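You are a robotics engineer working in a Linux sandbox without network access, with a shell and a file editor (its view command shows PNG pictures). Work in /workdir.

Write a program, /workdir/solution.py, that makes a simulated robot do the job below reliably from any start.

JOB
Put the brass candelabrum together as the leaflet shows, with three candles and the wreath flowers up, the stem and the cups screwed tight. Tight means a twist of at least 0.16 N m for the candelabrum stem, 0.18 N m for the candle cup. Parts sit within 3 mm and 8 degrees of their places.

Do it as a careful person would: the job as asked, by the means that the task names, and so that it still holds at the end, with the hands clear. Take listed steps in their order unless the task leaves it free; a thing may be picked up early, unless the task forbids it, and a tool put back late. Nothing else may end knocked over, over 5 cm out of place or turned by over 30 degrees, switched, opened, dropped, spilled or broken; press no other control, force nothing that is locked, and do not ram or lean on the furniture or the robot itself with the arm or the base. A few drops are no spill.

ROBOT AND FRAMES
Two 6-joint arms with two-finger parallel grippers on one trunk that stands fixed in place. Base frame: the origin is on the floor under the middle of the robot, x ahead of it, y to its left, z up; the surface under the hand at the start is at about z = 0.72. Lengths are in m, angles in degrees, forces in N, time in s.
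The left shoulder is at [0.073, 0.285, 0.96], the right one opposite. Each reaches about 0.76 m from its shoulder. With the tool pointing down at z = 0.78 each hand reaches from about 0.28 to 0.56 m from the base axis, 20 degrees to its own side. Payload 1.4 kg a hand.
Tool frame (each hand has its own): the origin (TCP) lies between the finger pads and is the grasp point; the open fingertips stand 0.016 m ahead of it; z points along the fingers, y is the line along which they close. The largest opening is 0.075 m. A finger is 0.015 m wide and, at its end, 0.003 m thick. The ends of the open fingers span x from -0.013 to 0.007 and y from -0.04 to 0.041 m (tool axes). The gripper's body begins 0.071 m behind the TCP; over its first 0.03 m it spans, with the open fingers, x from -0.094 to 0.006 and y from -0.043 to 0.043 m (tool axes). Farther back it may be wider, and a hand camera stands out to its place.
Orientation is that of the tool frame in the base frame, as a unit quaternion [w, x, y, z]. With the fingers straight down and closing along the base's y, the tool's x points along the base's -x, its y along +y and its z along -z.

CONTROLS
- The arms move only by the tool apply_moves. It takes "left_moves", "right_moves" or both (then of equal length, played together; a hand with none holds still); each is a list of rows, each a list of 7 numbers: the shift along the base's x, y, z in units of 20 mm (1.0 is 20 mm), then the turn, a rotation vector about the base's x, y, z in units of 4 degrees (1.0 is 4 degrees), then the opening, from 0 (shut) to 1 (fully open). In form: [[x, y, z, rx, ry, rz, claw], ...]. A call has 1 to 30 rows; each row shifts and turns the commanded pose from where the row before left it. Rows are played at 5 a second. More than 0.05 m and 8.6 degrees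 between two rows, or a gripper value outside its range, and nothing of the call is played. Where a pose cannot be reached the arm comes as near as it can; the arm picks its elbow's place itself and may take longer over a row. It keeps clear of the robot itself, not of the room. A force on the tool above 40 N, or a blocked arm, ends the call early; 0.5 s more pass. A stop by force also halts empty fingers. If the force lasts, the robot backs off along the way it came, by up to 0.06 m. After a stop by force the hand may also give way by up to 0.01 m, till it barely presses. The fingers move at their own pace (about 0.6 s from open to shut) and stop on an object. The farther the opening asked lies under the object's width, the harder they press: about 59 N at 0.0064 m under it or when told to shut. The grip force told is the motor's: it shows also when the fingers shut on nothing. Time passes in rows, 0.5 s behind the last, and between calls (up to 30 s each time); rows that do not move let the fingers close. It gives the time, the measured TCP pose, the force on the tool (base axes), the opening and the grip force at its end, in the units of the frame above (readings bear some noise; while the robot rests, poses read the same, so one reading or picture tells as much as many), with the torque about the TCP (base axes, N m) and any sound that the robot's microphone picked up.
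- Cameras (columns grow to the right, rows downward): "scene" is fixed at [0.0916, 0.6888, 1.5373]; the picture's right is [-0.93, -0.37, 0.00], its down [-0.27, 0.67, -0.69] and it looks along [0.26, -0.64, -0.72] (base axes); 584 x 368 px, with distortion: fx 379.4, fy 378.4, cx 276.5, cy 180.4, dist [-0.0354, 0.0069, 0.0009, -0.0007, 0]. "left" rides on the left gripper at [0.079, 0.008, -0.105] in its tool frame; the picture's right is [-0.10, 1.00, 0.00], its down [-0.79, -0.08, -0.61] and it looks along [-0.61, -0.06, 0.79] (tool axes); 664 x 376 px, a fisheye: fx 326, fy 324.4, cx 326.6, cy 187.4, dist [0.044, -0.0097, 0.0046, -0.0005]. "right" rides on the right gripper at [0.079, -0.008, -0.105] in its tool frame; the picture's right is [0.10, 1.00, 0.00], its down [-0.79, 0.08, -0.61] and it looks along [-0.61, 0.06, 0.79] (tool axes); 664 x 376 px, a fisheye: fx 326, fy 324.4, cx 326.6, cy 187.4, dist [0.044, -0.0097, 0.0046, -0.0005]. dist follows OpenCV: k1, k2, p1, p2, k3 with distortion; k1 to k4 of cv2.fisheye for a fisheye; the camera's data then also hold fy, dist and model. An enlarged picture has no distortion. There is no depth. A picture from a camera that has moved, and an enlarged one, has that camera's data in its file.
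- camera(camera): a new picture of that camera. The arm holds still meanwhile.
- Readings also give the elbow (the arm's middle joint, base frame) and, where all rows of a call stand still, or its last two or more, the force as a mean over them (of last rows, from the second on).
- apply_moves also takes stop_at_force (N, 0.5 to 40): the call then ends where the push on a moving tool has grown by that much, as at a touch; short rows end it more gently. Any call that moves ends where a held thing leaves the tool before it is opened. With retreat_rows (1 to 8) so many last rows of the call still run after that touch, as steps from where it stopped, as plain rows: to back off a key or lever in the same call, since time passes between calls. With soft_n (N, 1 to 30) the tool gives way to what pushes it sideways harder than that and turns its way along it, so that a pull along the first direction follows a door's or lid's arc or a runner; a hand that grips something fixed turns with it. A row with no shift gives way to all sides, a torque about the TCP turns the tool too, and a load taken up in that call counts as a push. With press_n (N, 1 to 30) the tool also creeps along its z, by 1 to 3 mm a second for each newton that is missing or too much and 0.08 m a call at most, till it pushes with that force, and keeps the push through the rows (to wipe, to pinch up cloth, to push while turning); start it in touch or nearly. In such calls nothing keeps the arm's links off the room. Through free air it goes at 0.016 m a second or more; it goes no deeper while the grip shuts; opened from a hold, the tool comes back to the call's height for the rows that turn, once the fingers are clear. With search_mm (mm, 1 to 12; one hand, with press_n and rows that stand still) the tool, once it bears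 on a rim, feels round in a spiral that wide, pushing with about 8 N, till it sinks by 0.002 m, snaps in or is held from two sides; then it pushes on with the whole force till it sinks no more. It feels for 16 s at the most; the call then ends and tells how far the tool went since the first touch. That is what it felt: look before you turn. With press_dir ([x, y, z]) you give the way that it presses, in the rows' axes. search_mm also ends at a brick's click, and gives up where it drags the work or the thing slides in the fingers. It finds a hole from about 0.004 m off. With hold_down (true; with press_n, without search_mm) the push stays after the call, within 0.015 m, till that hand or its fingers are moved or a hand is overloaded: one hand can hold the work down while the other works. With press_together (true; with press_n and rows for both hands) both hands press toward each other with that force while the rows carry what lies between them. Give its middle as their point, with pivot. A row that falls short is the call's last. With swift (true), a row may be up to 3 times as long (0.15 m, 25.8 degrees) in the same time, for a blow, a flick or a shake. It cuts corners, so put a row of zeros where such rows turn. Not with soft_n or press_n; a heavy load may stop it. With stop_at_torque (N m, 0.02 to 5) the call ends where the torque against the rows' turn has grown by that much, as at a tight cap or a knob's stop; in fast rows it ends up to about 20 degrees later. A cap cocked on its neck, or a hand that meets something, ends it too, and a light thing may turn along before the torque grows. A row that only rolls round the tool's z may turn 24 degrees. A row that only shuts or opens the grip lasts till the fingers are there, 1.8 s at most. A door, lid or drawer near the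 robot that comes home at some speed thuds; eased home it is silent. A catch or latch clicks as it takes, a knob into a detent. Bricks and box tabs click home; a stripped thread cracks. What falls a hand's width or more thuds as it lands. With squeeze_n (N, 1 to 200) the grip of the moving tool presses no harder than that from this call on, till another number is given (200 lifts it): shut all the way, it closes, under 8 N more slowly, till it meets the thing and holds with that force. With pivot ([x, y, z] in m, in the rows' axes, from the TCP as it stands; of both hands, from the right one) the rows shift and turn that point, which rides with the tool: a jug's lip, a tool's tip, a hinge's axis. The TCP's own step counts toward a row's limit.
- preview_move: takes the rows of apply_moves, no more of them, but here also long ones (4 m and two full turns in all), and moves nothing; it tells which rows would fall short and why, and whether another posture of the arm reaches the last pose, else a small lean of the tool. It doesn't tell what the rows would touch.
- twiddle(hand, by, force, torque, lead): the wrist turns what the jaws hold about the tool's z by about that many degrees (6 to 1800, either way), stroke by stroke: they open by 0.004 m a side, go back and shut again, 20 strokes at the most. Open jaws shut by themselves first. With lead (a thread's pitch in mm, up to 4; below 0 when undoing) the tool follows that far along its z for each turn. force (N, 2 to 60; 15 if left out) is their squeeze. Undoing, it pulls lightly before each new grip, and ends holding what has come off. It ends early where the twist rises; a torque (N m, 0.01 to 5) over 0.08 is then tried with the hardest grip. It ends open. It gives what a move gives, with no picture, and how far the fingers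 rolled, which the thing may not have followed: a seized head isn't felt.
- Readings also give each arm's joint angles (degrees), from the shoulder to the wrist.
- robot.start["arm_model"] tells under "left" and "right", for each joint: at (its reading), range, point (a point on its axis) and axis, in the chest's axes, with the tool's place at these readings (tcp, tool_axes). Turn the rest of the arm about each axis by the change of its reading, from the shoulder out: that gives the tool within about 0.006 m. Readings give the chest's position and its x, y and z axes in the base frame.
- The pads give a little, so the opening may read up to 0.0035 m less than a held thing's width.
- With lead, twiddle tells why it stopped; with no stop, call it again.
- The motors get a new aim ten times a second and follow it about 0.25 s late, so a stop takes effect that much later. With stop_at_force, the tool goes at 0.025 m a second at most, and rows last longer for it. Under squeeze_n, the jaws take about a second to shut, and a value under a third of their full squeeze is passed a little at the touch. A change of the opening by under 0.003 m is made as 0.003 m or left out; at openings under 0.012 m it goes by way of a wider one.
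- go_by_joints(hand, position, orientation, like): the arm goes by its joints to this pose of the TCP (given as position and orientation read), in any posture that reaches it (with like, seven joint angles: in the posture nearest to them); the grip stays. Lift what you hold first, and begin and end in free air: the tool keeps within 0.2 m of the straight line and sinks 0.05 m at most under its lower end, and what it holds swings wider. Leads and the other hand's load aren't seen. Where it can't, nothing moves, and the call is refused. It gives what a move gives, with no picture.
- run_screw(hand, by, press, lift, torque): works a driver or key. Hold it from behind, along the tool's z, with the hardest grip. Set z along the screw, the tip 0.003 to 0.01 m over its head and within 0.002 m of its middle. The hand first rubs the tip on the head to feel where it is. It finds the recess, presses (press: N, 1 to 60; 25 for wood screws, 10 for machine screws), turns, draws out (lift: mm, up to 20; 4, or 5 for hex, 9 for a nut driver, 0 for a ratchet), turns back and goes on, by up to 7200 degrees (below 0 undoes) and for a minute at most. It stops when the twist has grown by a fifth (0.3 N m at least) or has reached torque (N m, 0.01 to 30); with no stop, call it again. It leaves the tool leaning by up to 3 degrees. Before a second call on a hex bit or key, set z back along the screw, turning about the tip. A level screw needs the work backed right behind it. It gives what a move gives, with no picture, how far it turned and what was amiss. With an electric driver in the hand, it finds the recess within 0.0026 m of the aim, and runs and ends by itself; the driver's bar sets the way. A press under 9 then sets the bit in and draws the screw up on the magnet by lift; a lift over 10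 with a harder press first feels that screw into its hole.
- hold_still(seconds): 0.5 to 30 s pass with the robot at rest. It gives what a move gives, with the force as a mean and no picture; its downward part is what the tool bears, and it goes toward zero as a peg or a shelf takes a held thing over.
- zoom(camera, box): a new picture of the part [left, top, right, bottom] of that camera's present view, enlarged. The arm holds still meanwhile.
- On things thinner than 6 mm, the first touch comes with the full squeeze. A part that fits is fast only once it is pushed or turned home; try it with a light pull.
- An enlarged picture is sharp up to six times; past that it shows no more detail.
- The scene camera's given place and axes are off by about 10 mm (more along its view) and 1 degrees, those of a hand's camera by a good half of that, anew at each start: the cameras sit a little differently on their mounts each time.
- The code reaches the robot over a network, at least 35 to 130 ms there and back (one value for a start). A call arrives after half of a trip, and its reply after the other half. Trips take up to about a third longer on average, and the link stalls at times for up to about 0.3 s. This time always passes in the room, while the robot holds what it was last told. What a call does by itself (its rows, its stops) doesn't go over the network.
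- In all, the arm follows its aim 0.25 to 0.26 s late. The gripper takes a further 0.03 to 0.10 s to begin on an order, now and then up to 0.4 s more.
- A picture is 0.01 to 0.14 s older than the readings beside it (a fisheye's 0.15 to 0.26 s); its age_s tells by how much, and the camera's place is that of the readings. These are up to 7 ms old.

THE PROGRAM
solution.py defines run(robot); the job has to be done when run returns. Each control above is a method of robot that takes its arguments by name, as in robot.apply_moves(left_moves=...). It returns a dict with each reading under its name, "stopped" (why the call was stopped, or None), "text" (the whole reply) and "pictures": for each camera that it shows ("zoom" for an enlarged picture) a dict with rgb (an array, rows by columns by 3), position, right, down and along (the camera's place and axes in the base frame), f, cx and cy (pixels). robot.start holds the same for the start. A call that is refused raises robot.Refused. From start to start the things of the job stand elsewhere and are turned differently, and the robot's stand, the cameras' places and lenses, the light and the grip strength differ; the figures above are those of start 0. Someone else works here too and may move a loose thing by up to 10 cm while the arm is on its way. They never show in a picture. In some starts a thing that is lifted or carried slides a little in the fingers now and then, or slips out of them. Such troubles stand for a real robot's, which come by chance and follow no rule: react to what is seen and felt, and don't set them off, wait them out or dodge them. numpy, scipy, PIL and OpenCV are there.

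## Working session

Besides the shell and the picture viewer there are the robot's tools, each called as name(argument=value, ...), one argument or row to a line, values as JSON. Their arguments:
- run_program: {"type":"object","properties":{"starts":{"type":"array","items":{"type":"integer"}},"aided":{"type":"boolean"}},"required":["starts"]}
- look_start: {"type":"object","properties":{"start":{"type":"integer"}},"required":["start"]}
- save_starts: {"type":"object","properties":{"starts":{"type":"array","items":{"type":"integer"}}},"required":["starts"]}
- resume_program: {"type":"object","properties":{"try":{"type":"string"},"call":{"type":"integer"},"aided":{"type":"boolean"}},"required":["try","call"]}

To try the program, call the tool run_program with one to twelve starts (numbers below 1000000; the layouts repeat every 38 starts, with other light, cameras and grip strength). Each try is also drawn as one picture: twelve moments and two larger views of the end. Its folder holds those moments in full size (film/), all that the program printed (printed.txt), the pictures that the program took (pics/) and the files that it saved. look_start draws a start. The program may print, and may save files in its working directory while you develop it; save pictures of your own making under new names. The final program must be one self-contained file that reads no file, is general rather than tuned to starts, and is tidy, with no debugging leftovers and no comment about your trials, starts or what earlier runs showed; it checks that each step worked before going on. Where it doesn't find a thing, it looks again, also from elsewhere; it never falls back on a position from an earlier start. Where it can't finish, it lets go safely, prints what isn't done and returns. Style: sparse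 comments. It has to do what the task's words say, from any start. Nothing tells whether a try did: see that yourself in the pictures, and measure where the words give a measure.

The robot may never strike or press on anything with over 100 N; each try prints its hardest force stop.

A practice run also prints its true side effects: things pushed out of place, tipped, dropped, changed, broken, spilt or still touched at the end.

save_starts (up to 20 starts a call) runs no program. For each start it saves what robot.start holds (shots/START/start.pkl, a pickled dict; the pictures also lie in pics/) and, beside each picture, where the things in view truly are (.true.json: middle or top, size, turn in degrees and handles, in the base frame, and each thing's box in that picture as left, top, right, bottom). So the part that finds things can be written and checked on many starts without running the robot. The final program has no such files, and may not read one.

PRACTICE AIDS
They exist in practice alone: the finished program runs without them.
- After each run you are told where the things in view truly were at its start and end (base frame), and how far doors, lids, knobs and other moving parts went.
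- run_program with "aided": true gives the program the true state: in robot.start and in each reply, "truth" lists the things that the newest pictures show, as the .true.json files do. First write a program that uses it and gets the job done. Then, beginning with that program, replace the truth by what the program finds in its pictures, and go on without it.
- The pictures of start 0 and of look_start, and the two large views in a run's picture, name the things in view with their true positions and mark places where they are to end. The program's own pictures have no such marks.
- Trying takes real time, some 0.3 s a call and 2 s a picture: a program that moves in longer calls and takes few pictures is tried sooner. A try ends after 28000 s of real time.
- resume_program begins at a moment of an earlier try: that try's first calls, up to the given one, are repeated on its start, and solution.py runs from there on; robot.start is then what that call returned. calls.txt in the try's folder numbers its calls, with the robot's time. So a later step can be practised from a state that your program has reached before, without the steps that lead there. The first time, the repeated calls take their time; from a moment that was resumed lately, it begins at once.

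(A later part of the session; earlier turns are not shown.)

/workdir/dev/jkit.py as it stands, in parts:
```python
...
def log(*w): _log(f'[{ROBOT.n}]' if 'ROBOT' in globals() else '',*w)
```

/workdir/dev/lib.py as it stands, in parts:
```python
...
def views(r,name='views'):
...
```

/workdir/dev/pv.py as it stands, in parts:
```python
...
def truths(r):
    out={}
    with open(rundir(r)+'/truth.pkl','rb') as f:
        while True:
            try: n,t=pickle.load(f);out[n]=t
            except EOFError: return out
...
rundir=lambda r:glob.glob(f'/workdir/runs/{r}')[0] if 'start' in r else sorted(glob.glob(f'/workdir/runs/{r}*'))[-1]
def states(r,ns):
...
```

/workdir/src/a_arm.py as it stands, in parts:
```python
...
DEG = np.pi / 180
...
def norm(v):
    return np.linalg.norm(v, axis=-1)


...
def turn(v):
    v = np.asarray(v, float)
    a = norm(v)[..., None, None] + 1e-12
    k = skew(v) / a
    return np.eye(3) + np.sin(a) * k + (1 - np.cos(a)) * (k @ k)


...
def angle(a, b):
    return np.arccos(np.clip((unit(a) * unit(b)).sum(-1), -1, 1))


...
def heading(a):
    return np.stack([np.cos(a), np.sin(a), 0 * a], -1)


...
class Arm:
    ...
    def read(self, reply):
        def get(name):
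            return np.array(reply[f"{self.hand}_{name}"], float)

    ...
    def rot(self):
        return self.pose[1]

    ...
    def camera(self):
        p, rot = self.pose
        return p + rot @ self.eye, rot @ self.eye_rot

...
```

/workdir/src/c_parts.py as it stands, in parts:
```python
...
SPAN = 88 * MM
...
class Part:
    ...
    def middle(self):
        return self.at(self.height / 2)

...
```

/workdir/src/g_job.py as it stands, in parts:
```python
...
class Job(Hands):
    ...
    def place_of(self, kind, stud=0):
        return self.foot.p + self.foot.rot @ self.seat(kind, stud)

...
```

```bash
cd /workdir && cat src/e_find.py; cat dev/devkit.py dev/jkit.py dev/full.py dev/pv.py dev/lib.py
```

```text
# ---------------------------------------------------------------- finding the things

CELL = 0.002
GRID = np.stack(np.meshgrid(np.arange(0.11, 0.76, CELL), np.arange(-0.62, 0.7, CELL), TABLE, indexing="ij"), -1)[:, :, 0]
GOLD, GREEN, WOOD, CLOTH = range(4)
COUNTS = {"foot": 1, "wreath": 1, "cross": 1, "stem": 1, "candle": 3, "pan": 3, "cup": 3}
SIZES = {"foot": 0.062, "stem": 0.055, "wreath": 0.06, "cross": 0.1, "pan": 0.028, "cup": 0.024, "candle": 0.06}
# Per kind and whether it lies: the height it rests at, the slices (mm) that show it, the step of the turns tried.
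POSES = {
    ("foot", False): (0.0, (5,), 360), ("wreath", False): (0.0, (14,), 360), ("cross", False): (0.062, (26, 52, 72), 4),
    ("stem", True): (0.0145, (14,), 8), ("stem", False): (0.0, (14, 52, 72), 360), ("pan", False): (0.0, (8,), 360),
    ("candle", True): (0.011, (14,), 8), ("candle", False): (0.006, (52, 95), 360),
    ("cup", True): (0.0145, (14,), 15), ("cup", False): (0.0, (14, 26), 360),
}


def lying(yaw):
    along = heading(np.asarray(yaw, float))
    return np.stack([Z + 0 * along, np.cross(along, Z), along], -1)


def lies(part):
    return bool(abs(part.axis[2]) < 0.5)


def flipped(part):
    """The part turned end for end."""
    return Part(part.kind, part.at(part.height), part.rot * [1, -1, -1])


def at_rest(part, shift=0.005):
    return spread_of(shift, 3e-4, 0.003, 0.2 if part.kind == "cross" or part.axis[2] < 0.98 else 1e-3)


def footprint(pieces, corner=GRID[0, 0], size=GRID.shape[:2]):
    mask = np.zeros(size, np.uint8)
    for piece in pieces:
        paint(mask, (piece - corner)[:, 1::-1] / CELL)
    return mask > 0


def patches(mask, least):
    labels, count = ndimage.label(mask)
    return [cells for cells in (GRID[labels == k] for k in range(1, count + 1)) if len(cells) >= least]


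def box_around(cells, height):
    centre, size, yaw = cv2.minAreaRect(np.float32(cells[:, :2]))
    return box([*centre, TABLE + height / 2], np.r_[np.add(size, CELL), height] / 2, turn(Z * yaw * DEG))


class Scan:
    """Level slices above the table: in each cell the share of the views that show gold, green, wood or cloth."""

    def __init__(self, views, hidden, screens=(), doubt=5e-4):
        self.views, self.doubt, self.layers, self.slices = views, doubt, [], {}
        for v in views:
            image = balanced(v)
            red, green, blue = np.moveaxis(image, -1, 0)
            white, yellow, leaf = np.percentile(blue[::4, ::4], 80), yellowness(image), leafy(image)
            wood = (red > 1.13 * green) & (green < 0.6 * white) & ((yellow < 0.25) | (red > 1.6 * green))
            covered = hidden[v.hand].astype(np.uint8)
            for piece in screens:
                if ((piece - v.p) @ v.rot[:, 2]).min() > 0.03:
                    paint(covered, v.project(piece))
            seen = cv2.dilate(covered, np.ones((7, 7), np.uint8)) == 0
            seen[[0, -1]] = seen[:, [0, -1]] = False
            colours = np.stack([(yellow > 0.25) & ~leaf, leaf, wood, (np.abs(yellow) < 0.07) & (blue > 0.5 * white)], -1)
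            self.layers.append(((colours & seen[..., None]).astype(np.uint8) * 255, seen.astype(np.uint8) * 255))
        self.wood = patches(ndimage.binary_opening(self.slice(8)[..., WOOD] > 0.55, iterations=3), 150)

    def slice(self, mm):
        if mm not in self.slices:
            total, count = np.zeros(GRID.shape[:2] + (4,), np.float32), np.zeros(GRID.shape[:2], np.float32)
            for v, (colours, seen) in zip(self.views, self.layers):
                points = GRID + Z * mm * MM
                far = norm(points - v.p)
                near = (far < 0.6) & (v.p[2] - points[..., 2] > 0.35 * far)
                pixels = v.project(points[near])
                total[near] += sample(colours, pixels)
                count[near] += sample(seen, pixels)
            self.slices[mm] = total / np.maximum(count, 500)[..., None]
        return self.slices[mm]

    def guesses(self, kind, flat):
        """The places where the slices look most like a part at rest, each with its likeness."""
        height, levels, step = POSES[kind, flat]
        n = int(SIZES[kind] / CELL) + 8
        yaws = np.arange(0, 360 if kind == "stem" else 180, step) * DEG
        models = [Part(kind, Z * height, lying(yaw) if flat else turn(Z * yaw)) for yaw in yaws]
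        likeness = np.zeros((len(yaws),) + GRID.shape[:2], np.float32)
        for model, score in zip(models, likeness):
            model.p[:2] -= model.middle[:2]
            for mm in levels:
                cut = [piece for piece in model.pieces() if piece[:, 2].min() <= mm * MM <= piece[:, 2].max()]
                inside = footprint(cut, -np.full(3, n * CELL), (2 * n + 1,) * 2)
                away = ndimage.distance_transform_edt(~inside)
                band = (away > 1.5) & (away < 4.5)
                image = np.ascontiguousarray(self.slice(mm)[..., GREEN if kind == "wreath" else GOLD])
                score += cv2.filter2D(image, -1, np.float32(inside / inside.sum() - band / band.sum())) / len(levels)
        best = likeness.max(0)
        for i, j in np.argwhere((best == ndimage.maximum_filter(best, 15)) & (best > 0.25)):
            model = models[likeness[:, i, j].argmax()]
            yield float(best[i, j]), Part(kind, GRID[i, j] + model.p, model.rot)

    def nearest(self, part):
        def cost(v):
            hidden = not v.inside(v.project(part.middle), 15) or blocked(v.p, part.middle[None], v.hands, 0.002)[0]
            return norm(v.p - part.middle) + 0.15 * (1 - unit(v.p - part.middle)[2]) + hidden

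        return sorted(self.views, key=cost)[:6]

    def propped(self, part):
        """Whether a small part may be leaning on a wooden holder."""
        return (part.kind == "pan" or lies(part)) and any(norm((cells - part.middle)[:, :2]).min() < 0.036 for cells in self.wood)

    def check(self, guess, others):
        """The pose near a guess that fits the views best, and how well it does."""
        views = self.nearest(guess)
        if guess.kind == "wreath":
            return (0.8 if fit_flowers(guess, views, at_rest(guess)) >= 3 else 0.4), guess
        others = [other for other in others if norm(other.middle - guess.middle) < 0.16]
        starts = [guess, flipped(guess)] if guess.kind == "cup" or guess.kind == "candle" and lies(guess) else [guess]
        trials = [(part, at_rest(part), 0.0 if part.axis[2] > -0.5 else 0.05) for part in starts]
        if self.propped(guess):
            trials += [(Part(part.kind, part.p + Z * 0.004, part.rot), spread_of(0.005, 0.005, 0.2, 0.2), 0.06) for part in starts]
        loose = leeway([self.doubt] * len(views))
        scores = [fit([part], views, [spread], others, 0.005, 7, loose)[0] - handicap for part, spread, handicap in trials]
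        log("   check", guess.kind, np.round(scores, 2), trials[np.argmax(scores)][0].middle)
        return max(scores), trials[np.argmax(scores)][0]

    def parts(self, wanted, known=()):
        """Up to so many loose parts of each kind."""
        found = []
        guesses = [pair for kind, flat in POSES if wanted[kind] for pair in self.guesses(kind, flat)]
        for likeness, guess in sorted(guesses, key=lambda pair: -pair[0] - 3 * SIZES[pair[1].kind]):
            solids = [solid for part in (*found, *known) for solid in solids_of(part)]
            if sum(part.kind == guess.kind for part in found) < wanted[guess.kind] and distance(guess.middle, solids) > 0.004:
                score, part = self.check(guess, [*found, *known])
                log("  guess", guess.kind, round(likeness, 2), round(score, 2))
                if score > 0.35 and likeness + score > 1.05:
                    found.append(part)
        return found

    def near_edge(self):
        """How far ahead the table begins, on the right and on the left."""
        cloth = self.slice(0)[..., CLOTH]
        return [GRID[(cloth[:, np.abs(GRID[0, :, 1] - y) < 0.15].mean(1) > 0.4).argmax(), 0, 0] for y in (-0.27, 0.27)]

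    def holders(self, parts):
        """Solids for the wooden things; their heights follow from what they hold."""
        crosses = [part for part in parts if part.kind == "cross"]
        solids = [drum(cross.at(-0.06), cross.at(0.016), 0.012) for cross in crosses]
        for cells in self.wood:
            slab = box_around(cells, 0.2)
            if any(part.kind == "candle" and distance(part.p + Z * 0.02, [slab]) < -0.008 for part in parts):
                solids.append(box_around(cells, 0.026))
            elif any(norm((cells - cross.p)[:, :2]).max() < 0.1 for cross in crosses):
                solids.append(box_around(cells, 0.012))
            else:
                solids.append(box_around(cells, 0.008 if slab.centre[1] < 0.25 else 0.13))
        return solids

    def clutter(self, parts):
        """Solids for the yellow things that are none of the parts."""
        known = ndimage.binary_dilation(footprint([piece for part in parts for piece in part.pieces()]), iterations=3)
        known |= ndimage.binary_dilation(footprint([piece for part in parts for piece in part.pieces() if piece[:, 2].max() > TABLE + 0.04]), iterations=6)
        solids, standing = [], ~known
        for mm, top in ((14, 0.024), (26, 0.045), (52, 0.07), (72, 0.095), (95, 0.14)):
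            standing = standing & (self.slice(mm)[..., GOLD] > 0.75)
            solids += [box_around(cells, top) for cells in patches(standing, 12 if mm < 20 else 40)]
            standing = ndimage.binary_dilation(standing, iterations=3) & ~known
        return solids


def leaflet(points):
    """A solid for the leaflet, which leans back and bears most of the points found above the table."""
    points = points[(points[:, 2] > TABLE + 0.025) & (norm(points - [0.65, 0.25, 0.85]) < 0.4)]
    rots = turn(np.outer(np.arange(-30, 30, 0.5) * DEG, Z)) @ turn(Y * 30 * DEG)
    depths = points @ rots[:, :, 0].T
    on = np.abs(depths - np.median(depths, 0)) < 0.004
    k = on.sum(0).argmax()
    own = points[on[:, k]] @ rots[k]
    centre = rots[k] @ (own.min(0) + own.max(0)) / 2
    return box(centre + rots[k][:, 2] * (0.85 - centre[2]) / rots[k][2, 2], (0.007, np.ptp(own[:, 1]) / 2 + 0.05, 0.165), rots[k])


def surroundings(edges, parts):
    """Solids for the neighbours' easels across the table, and for what stands on both sides."""
    rot = turn(Z * (edges[0] - edges[1]) / 0.54)
    ys = [part.middle[1] for part in parts]
    return [box(rot @ (np.mean(edges) + 0.605, 0, TABLE), (0.2, 1, 0.012), rot),
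            box(rot @ (np.mean(edges) + 0.628, 0, 0.85), (0.2, 1, 0.14), rot),
            box((0.5, min(min(ys) - 0.06, -0.46) - 0.3, 0.74), (0.4, 0.3, 0.035)),
            box((0.5, max(max(ys) + 0.12, 0.5) + 0.3, 0.78), (0.3, 0.3, 0.07))]


def recalibrate(arms, views, parts, effect, covariance):
    """Improves the calibration by the outlines of parts that rest at known heights."""
    covariance = 9 * covariance
    doubt = effect @ covariance @ effect.T + leeway([4e-4] * len(views))
    fit(parts, views, [at_rest(part, 0.01) for part in parts], rounds=7, loose=doubt)
    moved = np.concatenate([np.r_[v.fitted[0] - v.p, turn_of(v.fitted[1] @ v.rot.T)] for v in views])
    correct(arms, views, covariance @ effect.T @ np.linalg.solve(doubt, moved))
import sys, pickle, os
np.set_printoptions(precision=4, suppress=True, linewidth=150)
LOGF = open("log.txt", "w", buffering=1)
VIEWF = open("views.pkl", "wb")
def log(*w): print(*w, file=LOGF)
def keep(views, tag=""):
    for v in views:
        d = {k: x for k, x in v.__dict__.items() if not k.startswith('_')}; d['tag'] = tag; d['call'] = ROBOT.n
        d['rgb'] = cv2.imencode('.png', v.rgb)[1]
        pickle.dump(d, VIEWF); VIEWF.flush()
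def save_cal(arms, name):
    pickle.dump({h: (a.zero, a.eye, a.eye_rot) for h, a in arms.items()}, open(f"/workdir/dev/cal_{name}.pkl", "wb"))
def load_cal(arms, name):
    for h, c in pickle.load(open(f"/workdir/dev/cal_{name}.pkl", "rb")).items():
        arms[h].zero, arms[h].eye, arms[h].eye_rot = c
def truth(robot, name=None):
    return [t for t in robot.camera(camera="scene")["truth"] if name is None or name in t["name"]]
import io,time
class Counted:
    """wraps the robot; snapshots the job before each call"""
    def __init__(s,robot,n=0):
        s.r,s.n,s.start,s.Refused,s.job=robot,n,robot.start,robot.Refused,None
        s.f=open('states.pkl','wb');s.t=open('truth.pkl','wb');s.wall=[];s.last=time.time()
    def snap(s):
        if s.job is None: return
        pickle.dump((s.n,freeze(s.job)),s.f);s.f.flush()
    def note(s,k,r):
        if 'truth' in r and k in('camera','zoom'): pickle.dump((s.n,[{a:t[a] for a in('name','centre','yaw','tilt')} for t in r['truth'] if t['foot_top_z'][0]>.6 and t['centre'][0]<.75 and abs(t['centre'][1])<.62]),s.t);s.t.flush()
    def __getattr__(s,k):
        def f(**a):
            t0=time.time();s.snap();t=time.time();r=getattr(s.r,k)(**a);s.n+=1;s.wall.append((k,len(a.get('left_moves') or a.get('right_moves') or []),time.time()-t,t0-s.last,r.get('time')));s.last=time.time();s.note(k,r);return r
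        return f
def freeze(job):
    class P(pickle.Pickler):
        def persistent_id(s,o):
            if isinstance(o,Counted) or type(o).__name__=='Robot': return ('robot',)
            if isinstance(o,View): return ('none',)
            if o is job.hidden and o is not None:
                if not os.path.exists('hidden.pkl'): pickle.dump(o,open('hidden.pkl','wb'))
                return ('hidden',)
            if isinstance(o,type) and o.__name__ in globals() and globals()[o.__name__] is o: return ('class',o.__name__)
            if isinstance(o,np.ndarray) and o.ndim==3 and o.dtype==np.uint8: return ('rgb',o.shape)
            if isinstance(o,list):
                for k,v in SHAPES.items():
                    if o is v: return ('shape',k)
    b=io.BytesIO();P(b).dump(job.__dict__);return b.getvalue()
def thaw(run,n,robot,cls=None):
    import glob
    class U(pickle.Unpickler):
        def persistent_load(s,k): return {'robot':lambda:robot,'none':lambda:None,'hidden':lambda:pickle.load(open(sorted(glob.glob(f'/workdir/runs/{run}*'))[-1]+'/hidden.pkl','rb')),'class':lambda:globals()[k[1]],'rgb':lambda:np.zeros(k[1],np.uint8),'shape':lambda:SHAPES[k[1]]}[k[0]]()
    with open(sorted(glob.glob(f'/workdir/runs/{run}*'))[-1]+'/states.pkl','rb') as f:
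        while True:
            try: m,b=pickle.load(f)
            except EOFError: assert n is None;break
            if m==n: break
    job=(cls or Job).__new__(cls or Job);job.__dict__.update(U(io.BytesIO(b)).load())
    if robot is not None: robot.job=job
    return job
def tell(job,names):
    seen={}
    for c in('left','right'):
        for t in job.arms[0].robot.camera(camera=c).get('truth',[]):
            if any(n in t['name'] for n in names) and norm(np.array(t['centre'][:2])-job.foot.p[:2])<.12: seen[t['name'],tuple(t['centre'])]=t
    for t in seen.values(): log('   TRUE',t['name'],t['centre'],'yaw',t['yaw'],'tilt',t['tilt'],t['foot_top_z'])
def run(robot):
    import traceback
    global ROBOT
    ROBOT=Counted(robot,globals().get('CALL',0))
    try: main(ROBOT)
    except Exception: log(''.join(traceback.format_exc().splitlines(True)[-9:]))
    ROBOT.snap();W=ROBOT.wall;pickle.dump(W,open('wall.pkl','wb'));log('wall',{k:(sum(w[0]==k for w in W),round(sum(w[2] for w in W if w[0]==k))) for k in{w[0] for w in W}},'rows',sum(w[1] for w in W),'compute',round(sum(w[3] for w in W)))
_log=log
def log(*w): _log(f'[{ROBOT.n}]' if 'ROBOT' in globals() else '',*w)
def main(robot):
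    if globals().get('FROM'): job=thaw(FROM,CALL,robot)
    else: job=Job(robot);robot.job=job
    try:
        if not globals().get('FROM'): job.explore()
        job.work(robot.Refused)
    except (Trouble,robot.Refused) as t: log('STOPPED',t)
    job.finish(robot.Refused)
    log('LEFT',[s for s in STEPS if s not in job.done]);print('LEFT',[s for s in STEPS if s not in job.done])
exec(open('/workdir/dev/lib.py').read())
import io
exec(open('/workdir/dev/jkit.py').read().split('def tell')[0])
def truths(r):
    out={}
    with open(rundir(r)+'/truth.pkl','rb') as f:
        while True:
            try: n,t=pickle.load(f);out[n]=t
            except EOFError: return out
def rd(r): return f'/workdir/runs/{r}'
rundir=lambda r:glob.glob(f'/workdir/runs/{r}')[0] if 'start' in r else sorted(glob.glob(f'/workdir/runs/{r}*'))[-1]
def states(r,ns):
    out={}
    class U(pickle.Unpickler):
        def persistent_load(s,k): return {'robot':lambda:None,'none':lambda:None,'hidden':lambda:pickle.load(open(rundir(r)+'/hidden.pkl','rb')),'class':lambda:globals()[k[1]],'rgb':lambda:np.zeros(k[1],np.uint8),'shape':lambda:SHAPES[k[1]]}[k[0]]()
    with open(rundir(r)+'/states.pkl','rb') as f:
        while True:
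            try: m,b=pickle.load(f)
            except EOFError: return out
            if ns is None or m in ns:
                job=Job.__new__(Job);job.__dict__.update(U(io.BytesIO(b)).load());out[m]=job
def label(im,t): im=np.ascontiguousarray(im);cv2.putText(im,t,(5,28),0,im.shape[1]/700,(255,0,0),2);return im
def pic(r,n):
    f=glob.glob(rundir(r)+f'/pics/{n:03d}_*.png');return cv2.imread(f[0])[...,::-1] if f else None
if __name__=='__main__':
    ims=[]
    for a in sys.argv[2:]:
        r,ns=a.split(':');ns=[int(n) for n in ns.split(',')];V=views(r);S=states(r,ns)
        for n in ns:
            for v in [v for v in V if v.call==n]:
                j=S[n];parts=[j.built()]+[p for p in j.parts if p.kind==v.tag and norm((p.p-j.foot.p)[:2])<.13 and p.p[2]>TABLE+.003 and p not in j.mounted.values()]
                ims.append(label(overlay(v,parts) if sys.argv[1][-1]=='o' else v.rgb,f'{r[-2:]}:{n} {v.hand}'))
    c=int(sys.argv[1].rstrip('o'));show(ims,c,min(664,1800//c))
import glob,pickle,sys,os
for _f in sorted(glob.glob('/workdir/src/*.py')): exec(compile(open(_f).read(),_f,'exec'),globals())
np.set_printoptions(precision=4,suppress=True,linewidth=150)
def rundir(r): return sorted(glob.glob(f'/workdir/runs/{r}*'))[-1]
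def views(r,name='views'):
    out=[]
    with open(rundir(r)+f'/{name}.pkl','rb') as f:
        while True:
            try: d=pickle.load(f)
            except EOFError: break
            v=View.__new__(View)
            if d['rgb'].ndim<3: d['rgb']=cv2.imdecode(d['rgb'],1)
            v.__dict__.update(d);out.append(v)
            if hasattr(v,'hands') and v.hands[0].shape[1]==3: v.hands=[ConvexHull(k).equations for k in v.hands]
    return out
def poly(im,uv,col=(255,0,255),k=1):
    cv2.polylines(im,[np.round(((uv+.5)*k-.5)*16).astype(np.int32)],False,col,1,cv2.LINE_AA,4)
def dots(im,uv,col=(255,0,255),k=1):
    for u in np.reshape(uv,(-1,2)):
        u=np.round((u+.5)*k-.5).astype(int)
        if 0<=u[0]<im.shape[1] and 0<=u[1]<im.shape[0]: im[u[1],u[0]]=col
def show(ims,cols=2,w=None,out='/workdir/pics/s.png'):
    ims=[np.dstack([i]*3) if i.ndim==2 else i for i in ims]
    W=w or max(i.shape[1] for i in ims)
    ims=[cv2.resize(i,(W,int(i.shape[0]*W/i.shape[1])),interpolation=cv2.INTER_AREA if W<i.shape[1] else cv2.INTER_CUBIC) for i in ims]
    rows=[]
    for k in range(0,len(ims),cols):
        r=ims[k:k+cols];H=max(i.shape[0] for i in r)
        r=np.hstack([np.pad(i,((0,H-i.shape[0]),(0,0),(0,0))) for i in r]);rows.append(np.pad(r,((0,0),(0,W*cols-r.shape[1]),(0,0))))
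    cv2.imwrite(out,np.vstack(rows)[...,::-1])
def rect(v,o,u,w,ur,wr,s,grid=5,gamma=1):
    """plane o+a*u+b*w, ranges in mm, s px/mm"""
    a,b=np.meshgrid(np.arange(ur[0],ur[1],1/s),np.arange(wr[1],wr[0],-1/s))
    im=sample(v.rgb,v.project(np.array(o)+MM*(a[...,None]*np.array(u)+b[...,None]*np.array(w))))
    im=(255*(im/255.)**gamma).astype(np.uint8);g=im.copy()
    for k in range(-400,400,grid):
        x=int(round((k-ur[0])*s));y=int(round((wr[1]-k)*s))
        cv2.line(g,(x,0),(x,im.shape[0]),(0,255,255));cv2.line(g,(0,y),(im.shape[1],y),(0,255,255))
    im=cv2.addWeighted(im,.72,g,.28,0)
    for k in range(-400,400,2*grid):
        cv2.putText(im,str(k),(int((k-ur[0])*s)-6,10),0,.35,(255,0,255));cv2.putText(im,str(k),(0,int((wr[1]-k)*s)+4),0,.35,(255,0,255))
    return im
def overlay(v,parts,k=1,fitted=True):
    im=cv2.resize(v.rgb,None,fx=k,fy=k,interpolation=cv2.INTER_CUBIC) if k!=1 else v.rgb.copy()
    p,r=v.p,v.rot
    if fitted and hasattr(v,'fitted'): v.p,v.rot=v.fitted
    for part in parts:
        P,uv,nn=outline(v,part.pieces(),pitch=3/k);b=blocked(v.p,P,v.hands,.0012)
        dots(im,uv[~b],(255,0,255),k);dots(im,uv[b],(0,255,255),k)
    v.p,v.rot=p,r
    return im
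def rehand(V):
    for v in V:
        if not hasattr(v,'hands'): v.hands=hand_pieces(v.tcp,v.tool,v.gap,True)
    return V
```

View /workdir/start0/pics/000_scene.png

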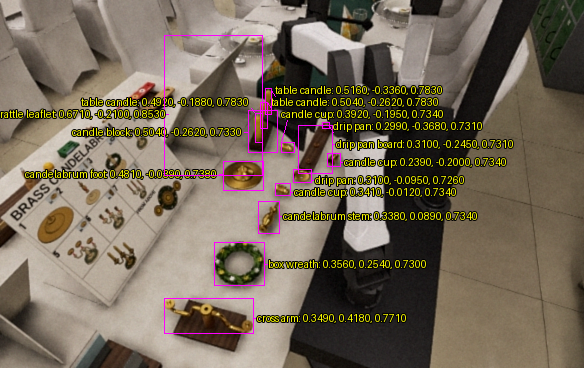

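```bash
cd /workdir && cat dev/sum.py dev/lg.py; python3 - <<'E'
import re,glob,collections
import numpy as np
res=collections.defaultdict(list)
for s in range(12):
    L=open(f'runs/050_start{s}/log.txt').read().splitlines()
    kind=None;n=0
    for l in L:
        m=re.search(r'measure (\w+)',l)
        if m: kind=m.group(1)
        if 'peck' in l: n+=1;last=l
        if ' down ' in l:
            res[kind].append((s,n));n=0
        if 'setback' in l:
            if n: res[kind].append((s,-n))
            n=0
for k,v in res.items(): print(k,v)
E
grep -h wall runs/050_start*/log.txt
```

```text
import sys,glob,re
for d in sorted(glob.glob(f'/workdir/runs/{sys.argv[1]}*'),key=lambda d:int(d.split('start')[1])):
    L=open(d+'/log.txt').read().splitlines();out=[]
    for l in L:
        m=re.match(r"\[(\d+)\] (== done|!! setback) \('(\w+)', (-?\d)\)(.*)",l)
        if m: out.append(f"{m[3]}{m[4] if m[3] in('pan','cup','candle') else ''}@{m[1]}" if m[2][0]=='=' else f"\n      !![{m[1]}] {m[3]}{m[4]}:{m[5][:70]}")
        elif 'Error' in l or 'File "' in l: out.append('\n'+l)
    print(d.split('/')[-1],' '.join(out),'|',L[-1].split('rows')[-1])
import sys,glob,re
d=sorted(glob.glob(f'/workdir/runs/{sys.argv[1]}'))[-1];a,b=int(sys.argv[2]),int(sys.argv[3]);skip=('guess','check ','scene','  gap')+tuple(sys.argv[4:])
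print('--',d.split('/')[-1])
for l in open(d+'/log.txt'):
    m=re.match(r'\[(\d+)\]',l)
    if m and a<=int(m[1])<=b and not any(k in l for k in skip):
        l=re.sub(r'-?\d+\.\d{3,}',lambda x:('%.1f' if abs(float(x[0]))>=1.2 else '%.3f')%float(x[0]),l.rstrip());print(re.sub(r' +',' ',l).replace('[ ','[').replace(' ]',']')[:170])
stem [(0, 1), (2, 8), (3, 3), (4, 12), (5, 2), (6, 1), (7, 3), (8, 2), (9, 3), (9, -21), (9, 1), (10, 2), (11, 2)]
cross [(0, 2), (0, 5), (0, 4), (0, 2), (2, 1), (2, 6), (2, 3), (3, 1), (3, 4), (4, 1), (4, 6), (4, 6), (4, 6), (4, -5), (4, 1), (4, 1), (4, 1), (4, 1), (4, 1), (4, 1), (4, 1), (4, 1), (4, 1), (4, 1), (4, 1), (4, 1), (4, 1), (4, 1), (4, 1), (4, 1), (4, 1), (4, 1), (4, 1), (4, 1), (4, 1), (4, 1), (4, 1), (4, 3), (5, 1), (6, 1), (7, 1), (8, 1), (8, 2), (9, 1), (9, 3), (10, 1), (11, 1), (11, 2)]
pan [(2, 1), (2, 1), (2, 1), (2, 4), (2, 1), (2, 1), (2, 1), (2, 1), (2, 1), (2, 1), (2, 1), (2, 2), (3, 1), (3, 1), (3, 1), (3, 1), (3, 1), (3, 5), (3, 1), (3, 1), (3, -2), (3, 2), (3, 1), (3, 1), (3, 1), (3, 1), (3, 6), (3, 1), (3, 1), (3, 1), (3, 1), (4, 1), (4, 1), (4, 1), (4, 1), (5, 1), (5, 1), (5, 1), (5, 1), (5, 1), (5, 1), (5, 1), (5, 1), (5, 1), (5, 1), (5, 1), (5, 1), (5, 1), (5, 1), (5, 1), (6, 1), (6, 1), (6, 1), (6, 1), (6, -3), (6, 1), (6, 1), (6, 1), (7, 1), (7, 1), (7, 1), (7, 1), (7, 1), (7, 1), (8, 1), (8, 2), (8, 1), (8, 1), (8, -2), (8, 1), (8, 13), (8, 1), (9, 1), (9, 1), (9, 1), (9, 4), (9, 1), (9, 2), (9, 3), (9, 2), (9, 1), (9, 1), (9, 1), (9, 1), (9, 1), (9, 1), (9, 1), (9, 1), (9, 1), (10, 1), (10, 3), (10, 1), (11, 1), (11, 1), (11, 1), (11, 1), (11, 1), (11, 1), (11, -1), (11, 1), (11, 1), (11, 1), (11, 1), (11, -1)]
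cup [(2, 5), (2, 11), (2, -24), (2, -24), (2, -24), (2, -24), (5, -24), (5, 3), (5, 2), (5, -24), (5, -24), (5, 1), (5, 4), (5, -7), (6, -24), (6, 2), (6, 1), (6, 1), (6, 1), (9, 1), (9, -24), (9, 1), (9, 12)]
candle [(9, 1), (9, 1), (9, 1)]
[522] wall {'zoom': (34, 41), 'apply_moves': (352, 829), 'camera': (136, 164)} rows 3432 compute 211
[339] wall {'camera': (137, 176), 'apply_moves': (197, 414), 'zoom': (5, 6)} rows 2211 compute 205
[446] wall {'zoom': (42, 46), 'apply_moves': (306, 829), 'camera': (98, 129)} rows 3129 compute 140
[700] wall {'zoom': (87, 96), 'camera': (140, 166), 'apply_moves': (473, 1122)} rows 4121 compute 209
[1145] wall {'apply_moves': (900, 2890), 'camera': (121, 145), 'zoom': (124, 138)} rows 7053 compute 215
[702] wall {'camera': (111, 142), 'apply_moves': (482, 1325), 'zoom': (109, 118)} rows 4238 compute 224
[924] wall {'apply_moves': (621, 1535), 'zoom': (123, 139), 'camera': (180, 203)} rows 5635 compute 224
[1400] wall {'zoom': (152, 168), 'apply_moves': (1027, 3495), 'camera': (221, 259)} rows 9149 compute 274
[1141] wall {'apply_moves': (833, 2630), 'zoom': (89, 98), 'camera': (219, 251)} rows 7188 compute 255
[767] wall {'apply_moves': (514, 1223), 'camera': (196, 221), 'zoom': (57, 64)} rows 4654 compute 201
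[792] wall {'apply_moves': (517, 1296), 'zoom': (67, 78), 'camera': (208, 257)} rows 5211 compute 261
[1215] wall {'zoom': (148, 149), 'apply_moves': (917, 3102), 'camera': (150, 174)} rows 7970 compute 239
```

```bash
cd /workdir && python3 dev/lg.py 050_start3 228 256 | cut -c1-190; python3 dev/pv.py 4 050_start3:238,249,254 050_start9:260,300,340 2>&1 | tail -3; python3 - <<'E'
exec(open('/workdir/dev/pv.py').read().split("if __name__")[0])
for s in (3,9):
    print(s,[(v.call,v.tag) for v in views(f'050_start{s}') if v.tag not in('survey','again')][::2])
E
```

```text
-- 050_start3
[228] peck [1. 0.2] [1. 0.7 -4.7] [0.9 -1.1 -2.2]
[231] measure cross 0.64 0.72 [-0.1 -0. 0.1] [-0.1 0.2 0.] base [0.2 -0.3 1.] [-0.2 -0.2 0.]
[231] down [0.4 1.3 -27.2] [1.9 -2.5 4.7] 0.032
[236] measure cross 0.63 0.71 [-0.1 -0.7 -0.2] [0.5 0.1 -0.] base [-0.8 0.3 1.1] [-0.1 -0. 0.]
[236] sits cross [0.357 0.759 0.053] 0.7
[236] == done ('cross', 0)
[236] plan pan 1 [np.float64(0.7), np.float64(0.41), np.float64(0.55)] right [0.423 -0.056 0.814] [0. 0. 1.]
[240] refine pan 0.57 [2.2 -0.426 0.289]
[241] pick pan right [0.450 0.556 0.108] tilt 0.0 [0. 0. 0.015]
[246] watch left [0.91 -0.16 -0.39] 2.37
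[249] measure pan 0.84 0.86 [-4. 0.7 1.7] [-0.4 1.9 -0.] base [0.5 1. 0.7] [-0. 0.4 0.3]
[251] peck [-0.2 -0.2] [-0.4 -0.8 -7.5] [-1.3 -0.1 1.7]
[254] measure pan 0.78 0.9 [2.1 0. -1.7] [0.2 -10.7 0.1] base [0.3 -0.3 -0.2] [0.2 0.3 -1.9]
[254] down [-0.2 0.1 -5.8] [3.6 3.1 5.2] 0.012
[254] !! setback ('pan', 1) the right hand cannot reach [0.423 -0.058 0.848]
3 [(115, 'stem'), (126, 'stem'), (186, 'wreath'), (190, 'wreath'), (193, 'wreath'), (198, 'wreath'), (211, 'cross'), (216, 'cross'), (231, 'cross'), (236, 'cross'), (249, 'pan'), (254, 'pan'), (289, 'pan'), (294, 'pan'), (300, 'pan'), (305, 'pan'), (379, 'pan'), (384, 'pan'), (390, 'pan'), (405, 'pan'), (410, 'pan'), (416, 'pan'), (421, 'pan'), (434, 'pan'), (439, 'pan'), (444, 'pan'), (457, 'pan'), (465, 'pan'), (503, 'pan'), (512, 'pan'), (518, 'pan'), (524, 'pan'), (530, 'pan'), (535, 'pan'), (608, 'pan'), (613, 'pan'), (631, 'pan'), (636, 'pan'), (642, 'pan'), (647, 'pan'), (660, 'pan'), (665, 'pan'), (671, 'pan'), (677, 'pan'), (682, 'pan')]
9 [(173, 'stem'), (184, 'stem'), (196, 'stem'), (216, 'stem'), (236, 'stem'), (291, 'stem'), (296, 'stem'), (355, 'wreath'), (358, 'wreath'), (363, 'wreath'), (376, 'cross'), (381, 'cross'), (393, 'cross'), (398, 'cross'), (411, 'pan'), (416, 'pan'), (422, 'pan'), (428, 'pan'), (440, 'pan'), (445, 'pan'), (451, 'pan'), (460, 'pan'), (469, 'pan'), (474, 'pan'), (483, 'pan'), (489, 'pan'), (494, 'pan'), (573, 'pan'), (578, 'pan'), (584, 'pan'), (590, 'pan'), (596, 'pan'), (601, 'pan'), (673, 'pan'), (678, 'pan'), (684, 'pan'), (689, 'pan'), (702, 'pan'), (707, 'pan'), (712, 'pan'), (727, 'pan'), (732, 'pan'), (737, 'pan'), (750, 'cup'), (785, 'cup'), (790, 'cup'), (859, 'cup'), (879, 'cup'), (899, 'cup'), (919, 'cup'), (972, 'cup'), (977, 'cup'), (1052, 'cup'), (1072, 'cup'),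 (1092, 'cup'), (1155, 'candle'), (1160, 'candle'), (1165, 'candle'), (1179, 'candle'), (1184, 'candle'), (1189, 'candle'), (1202, 'candle'), (1207, 'candle'), (1212, 'candle')]
```

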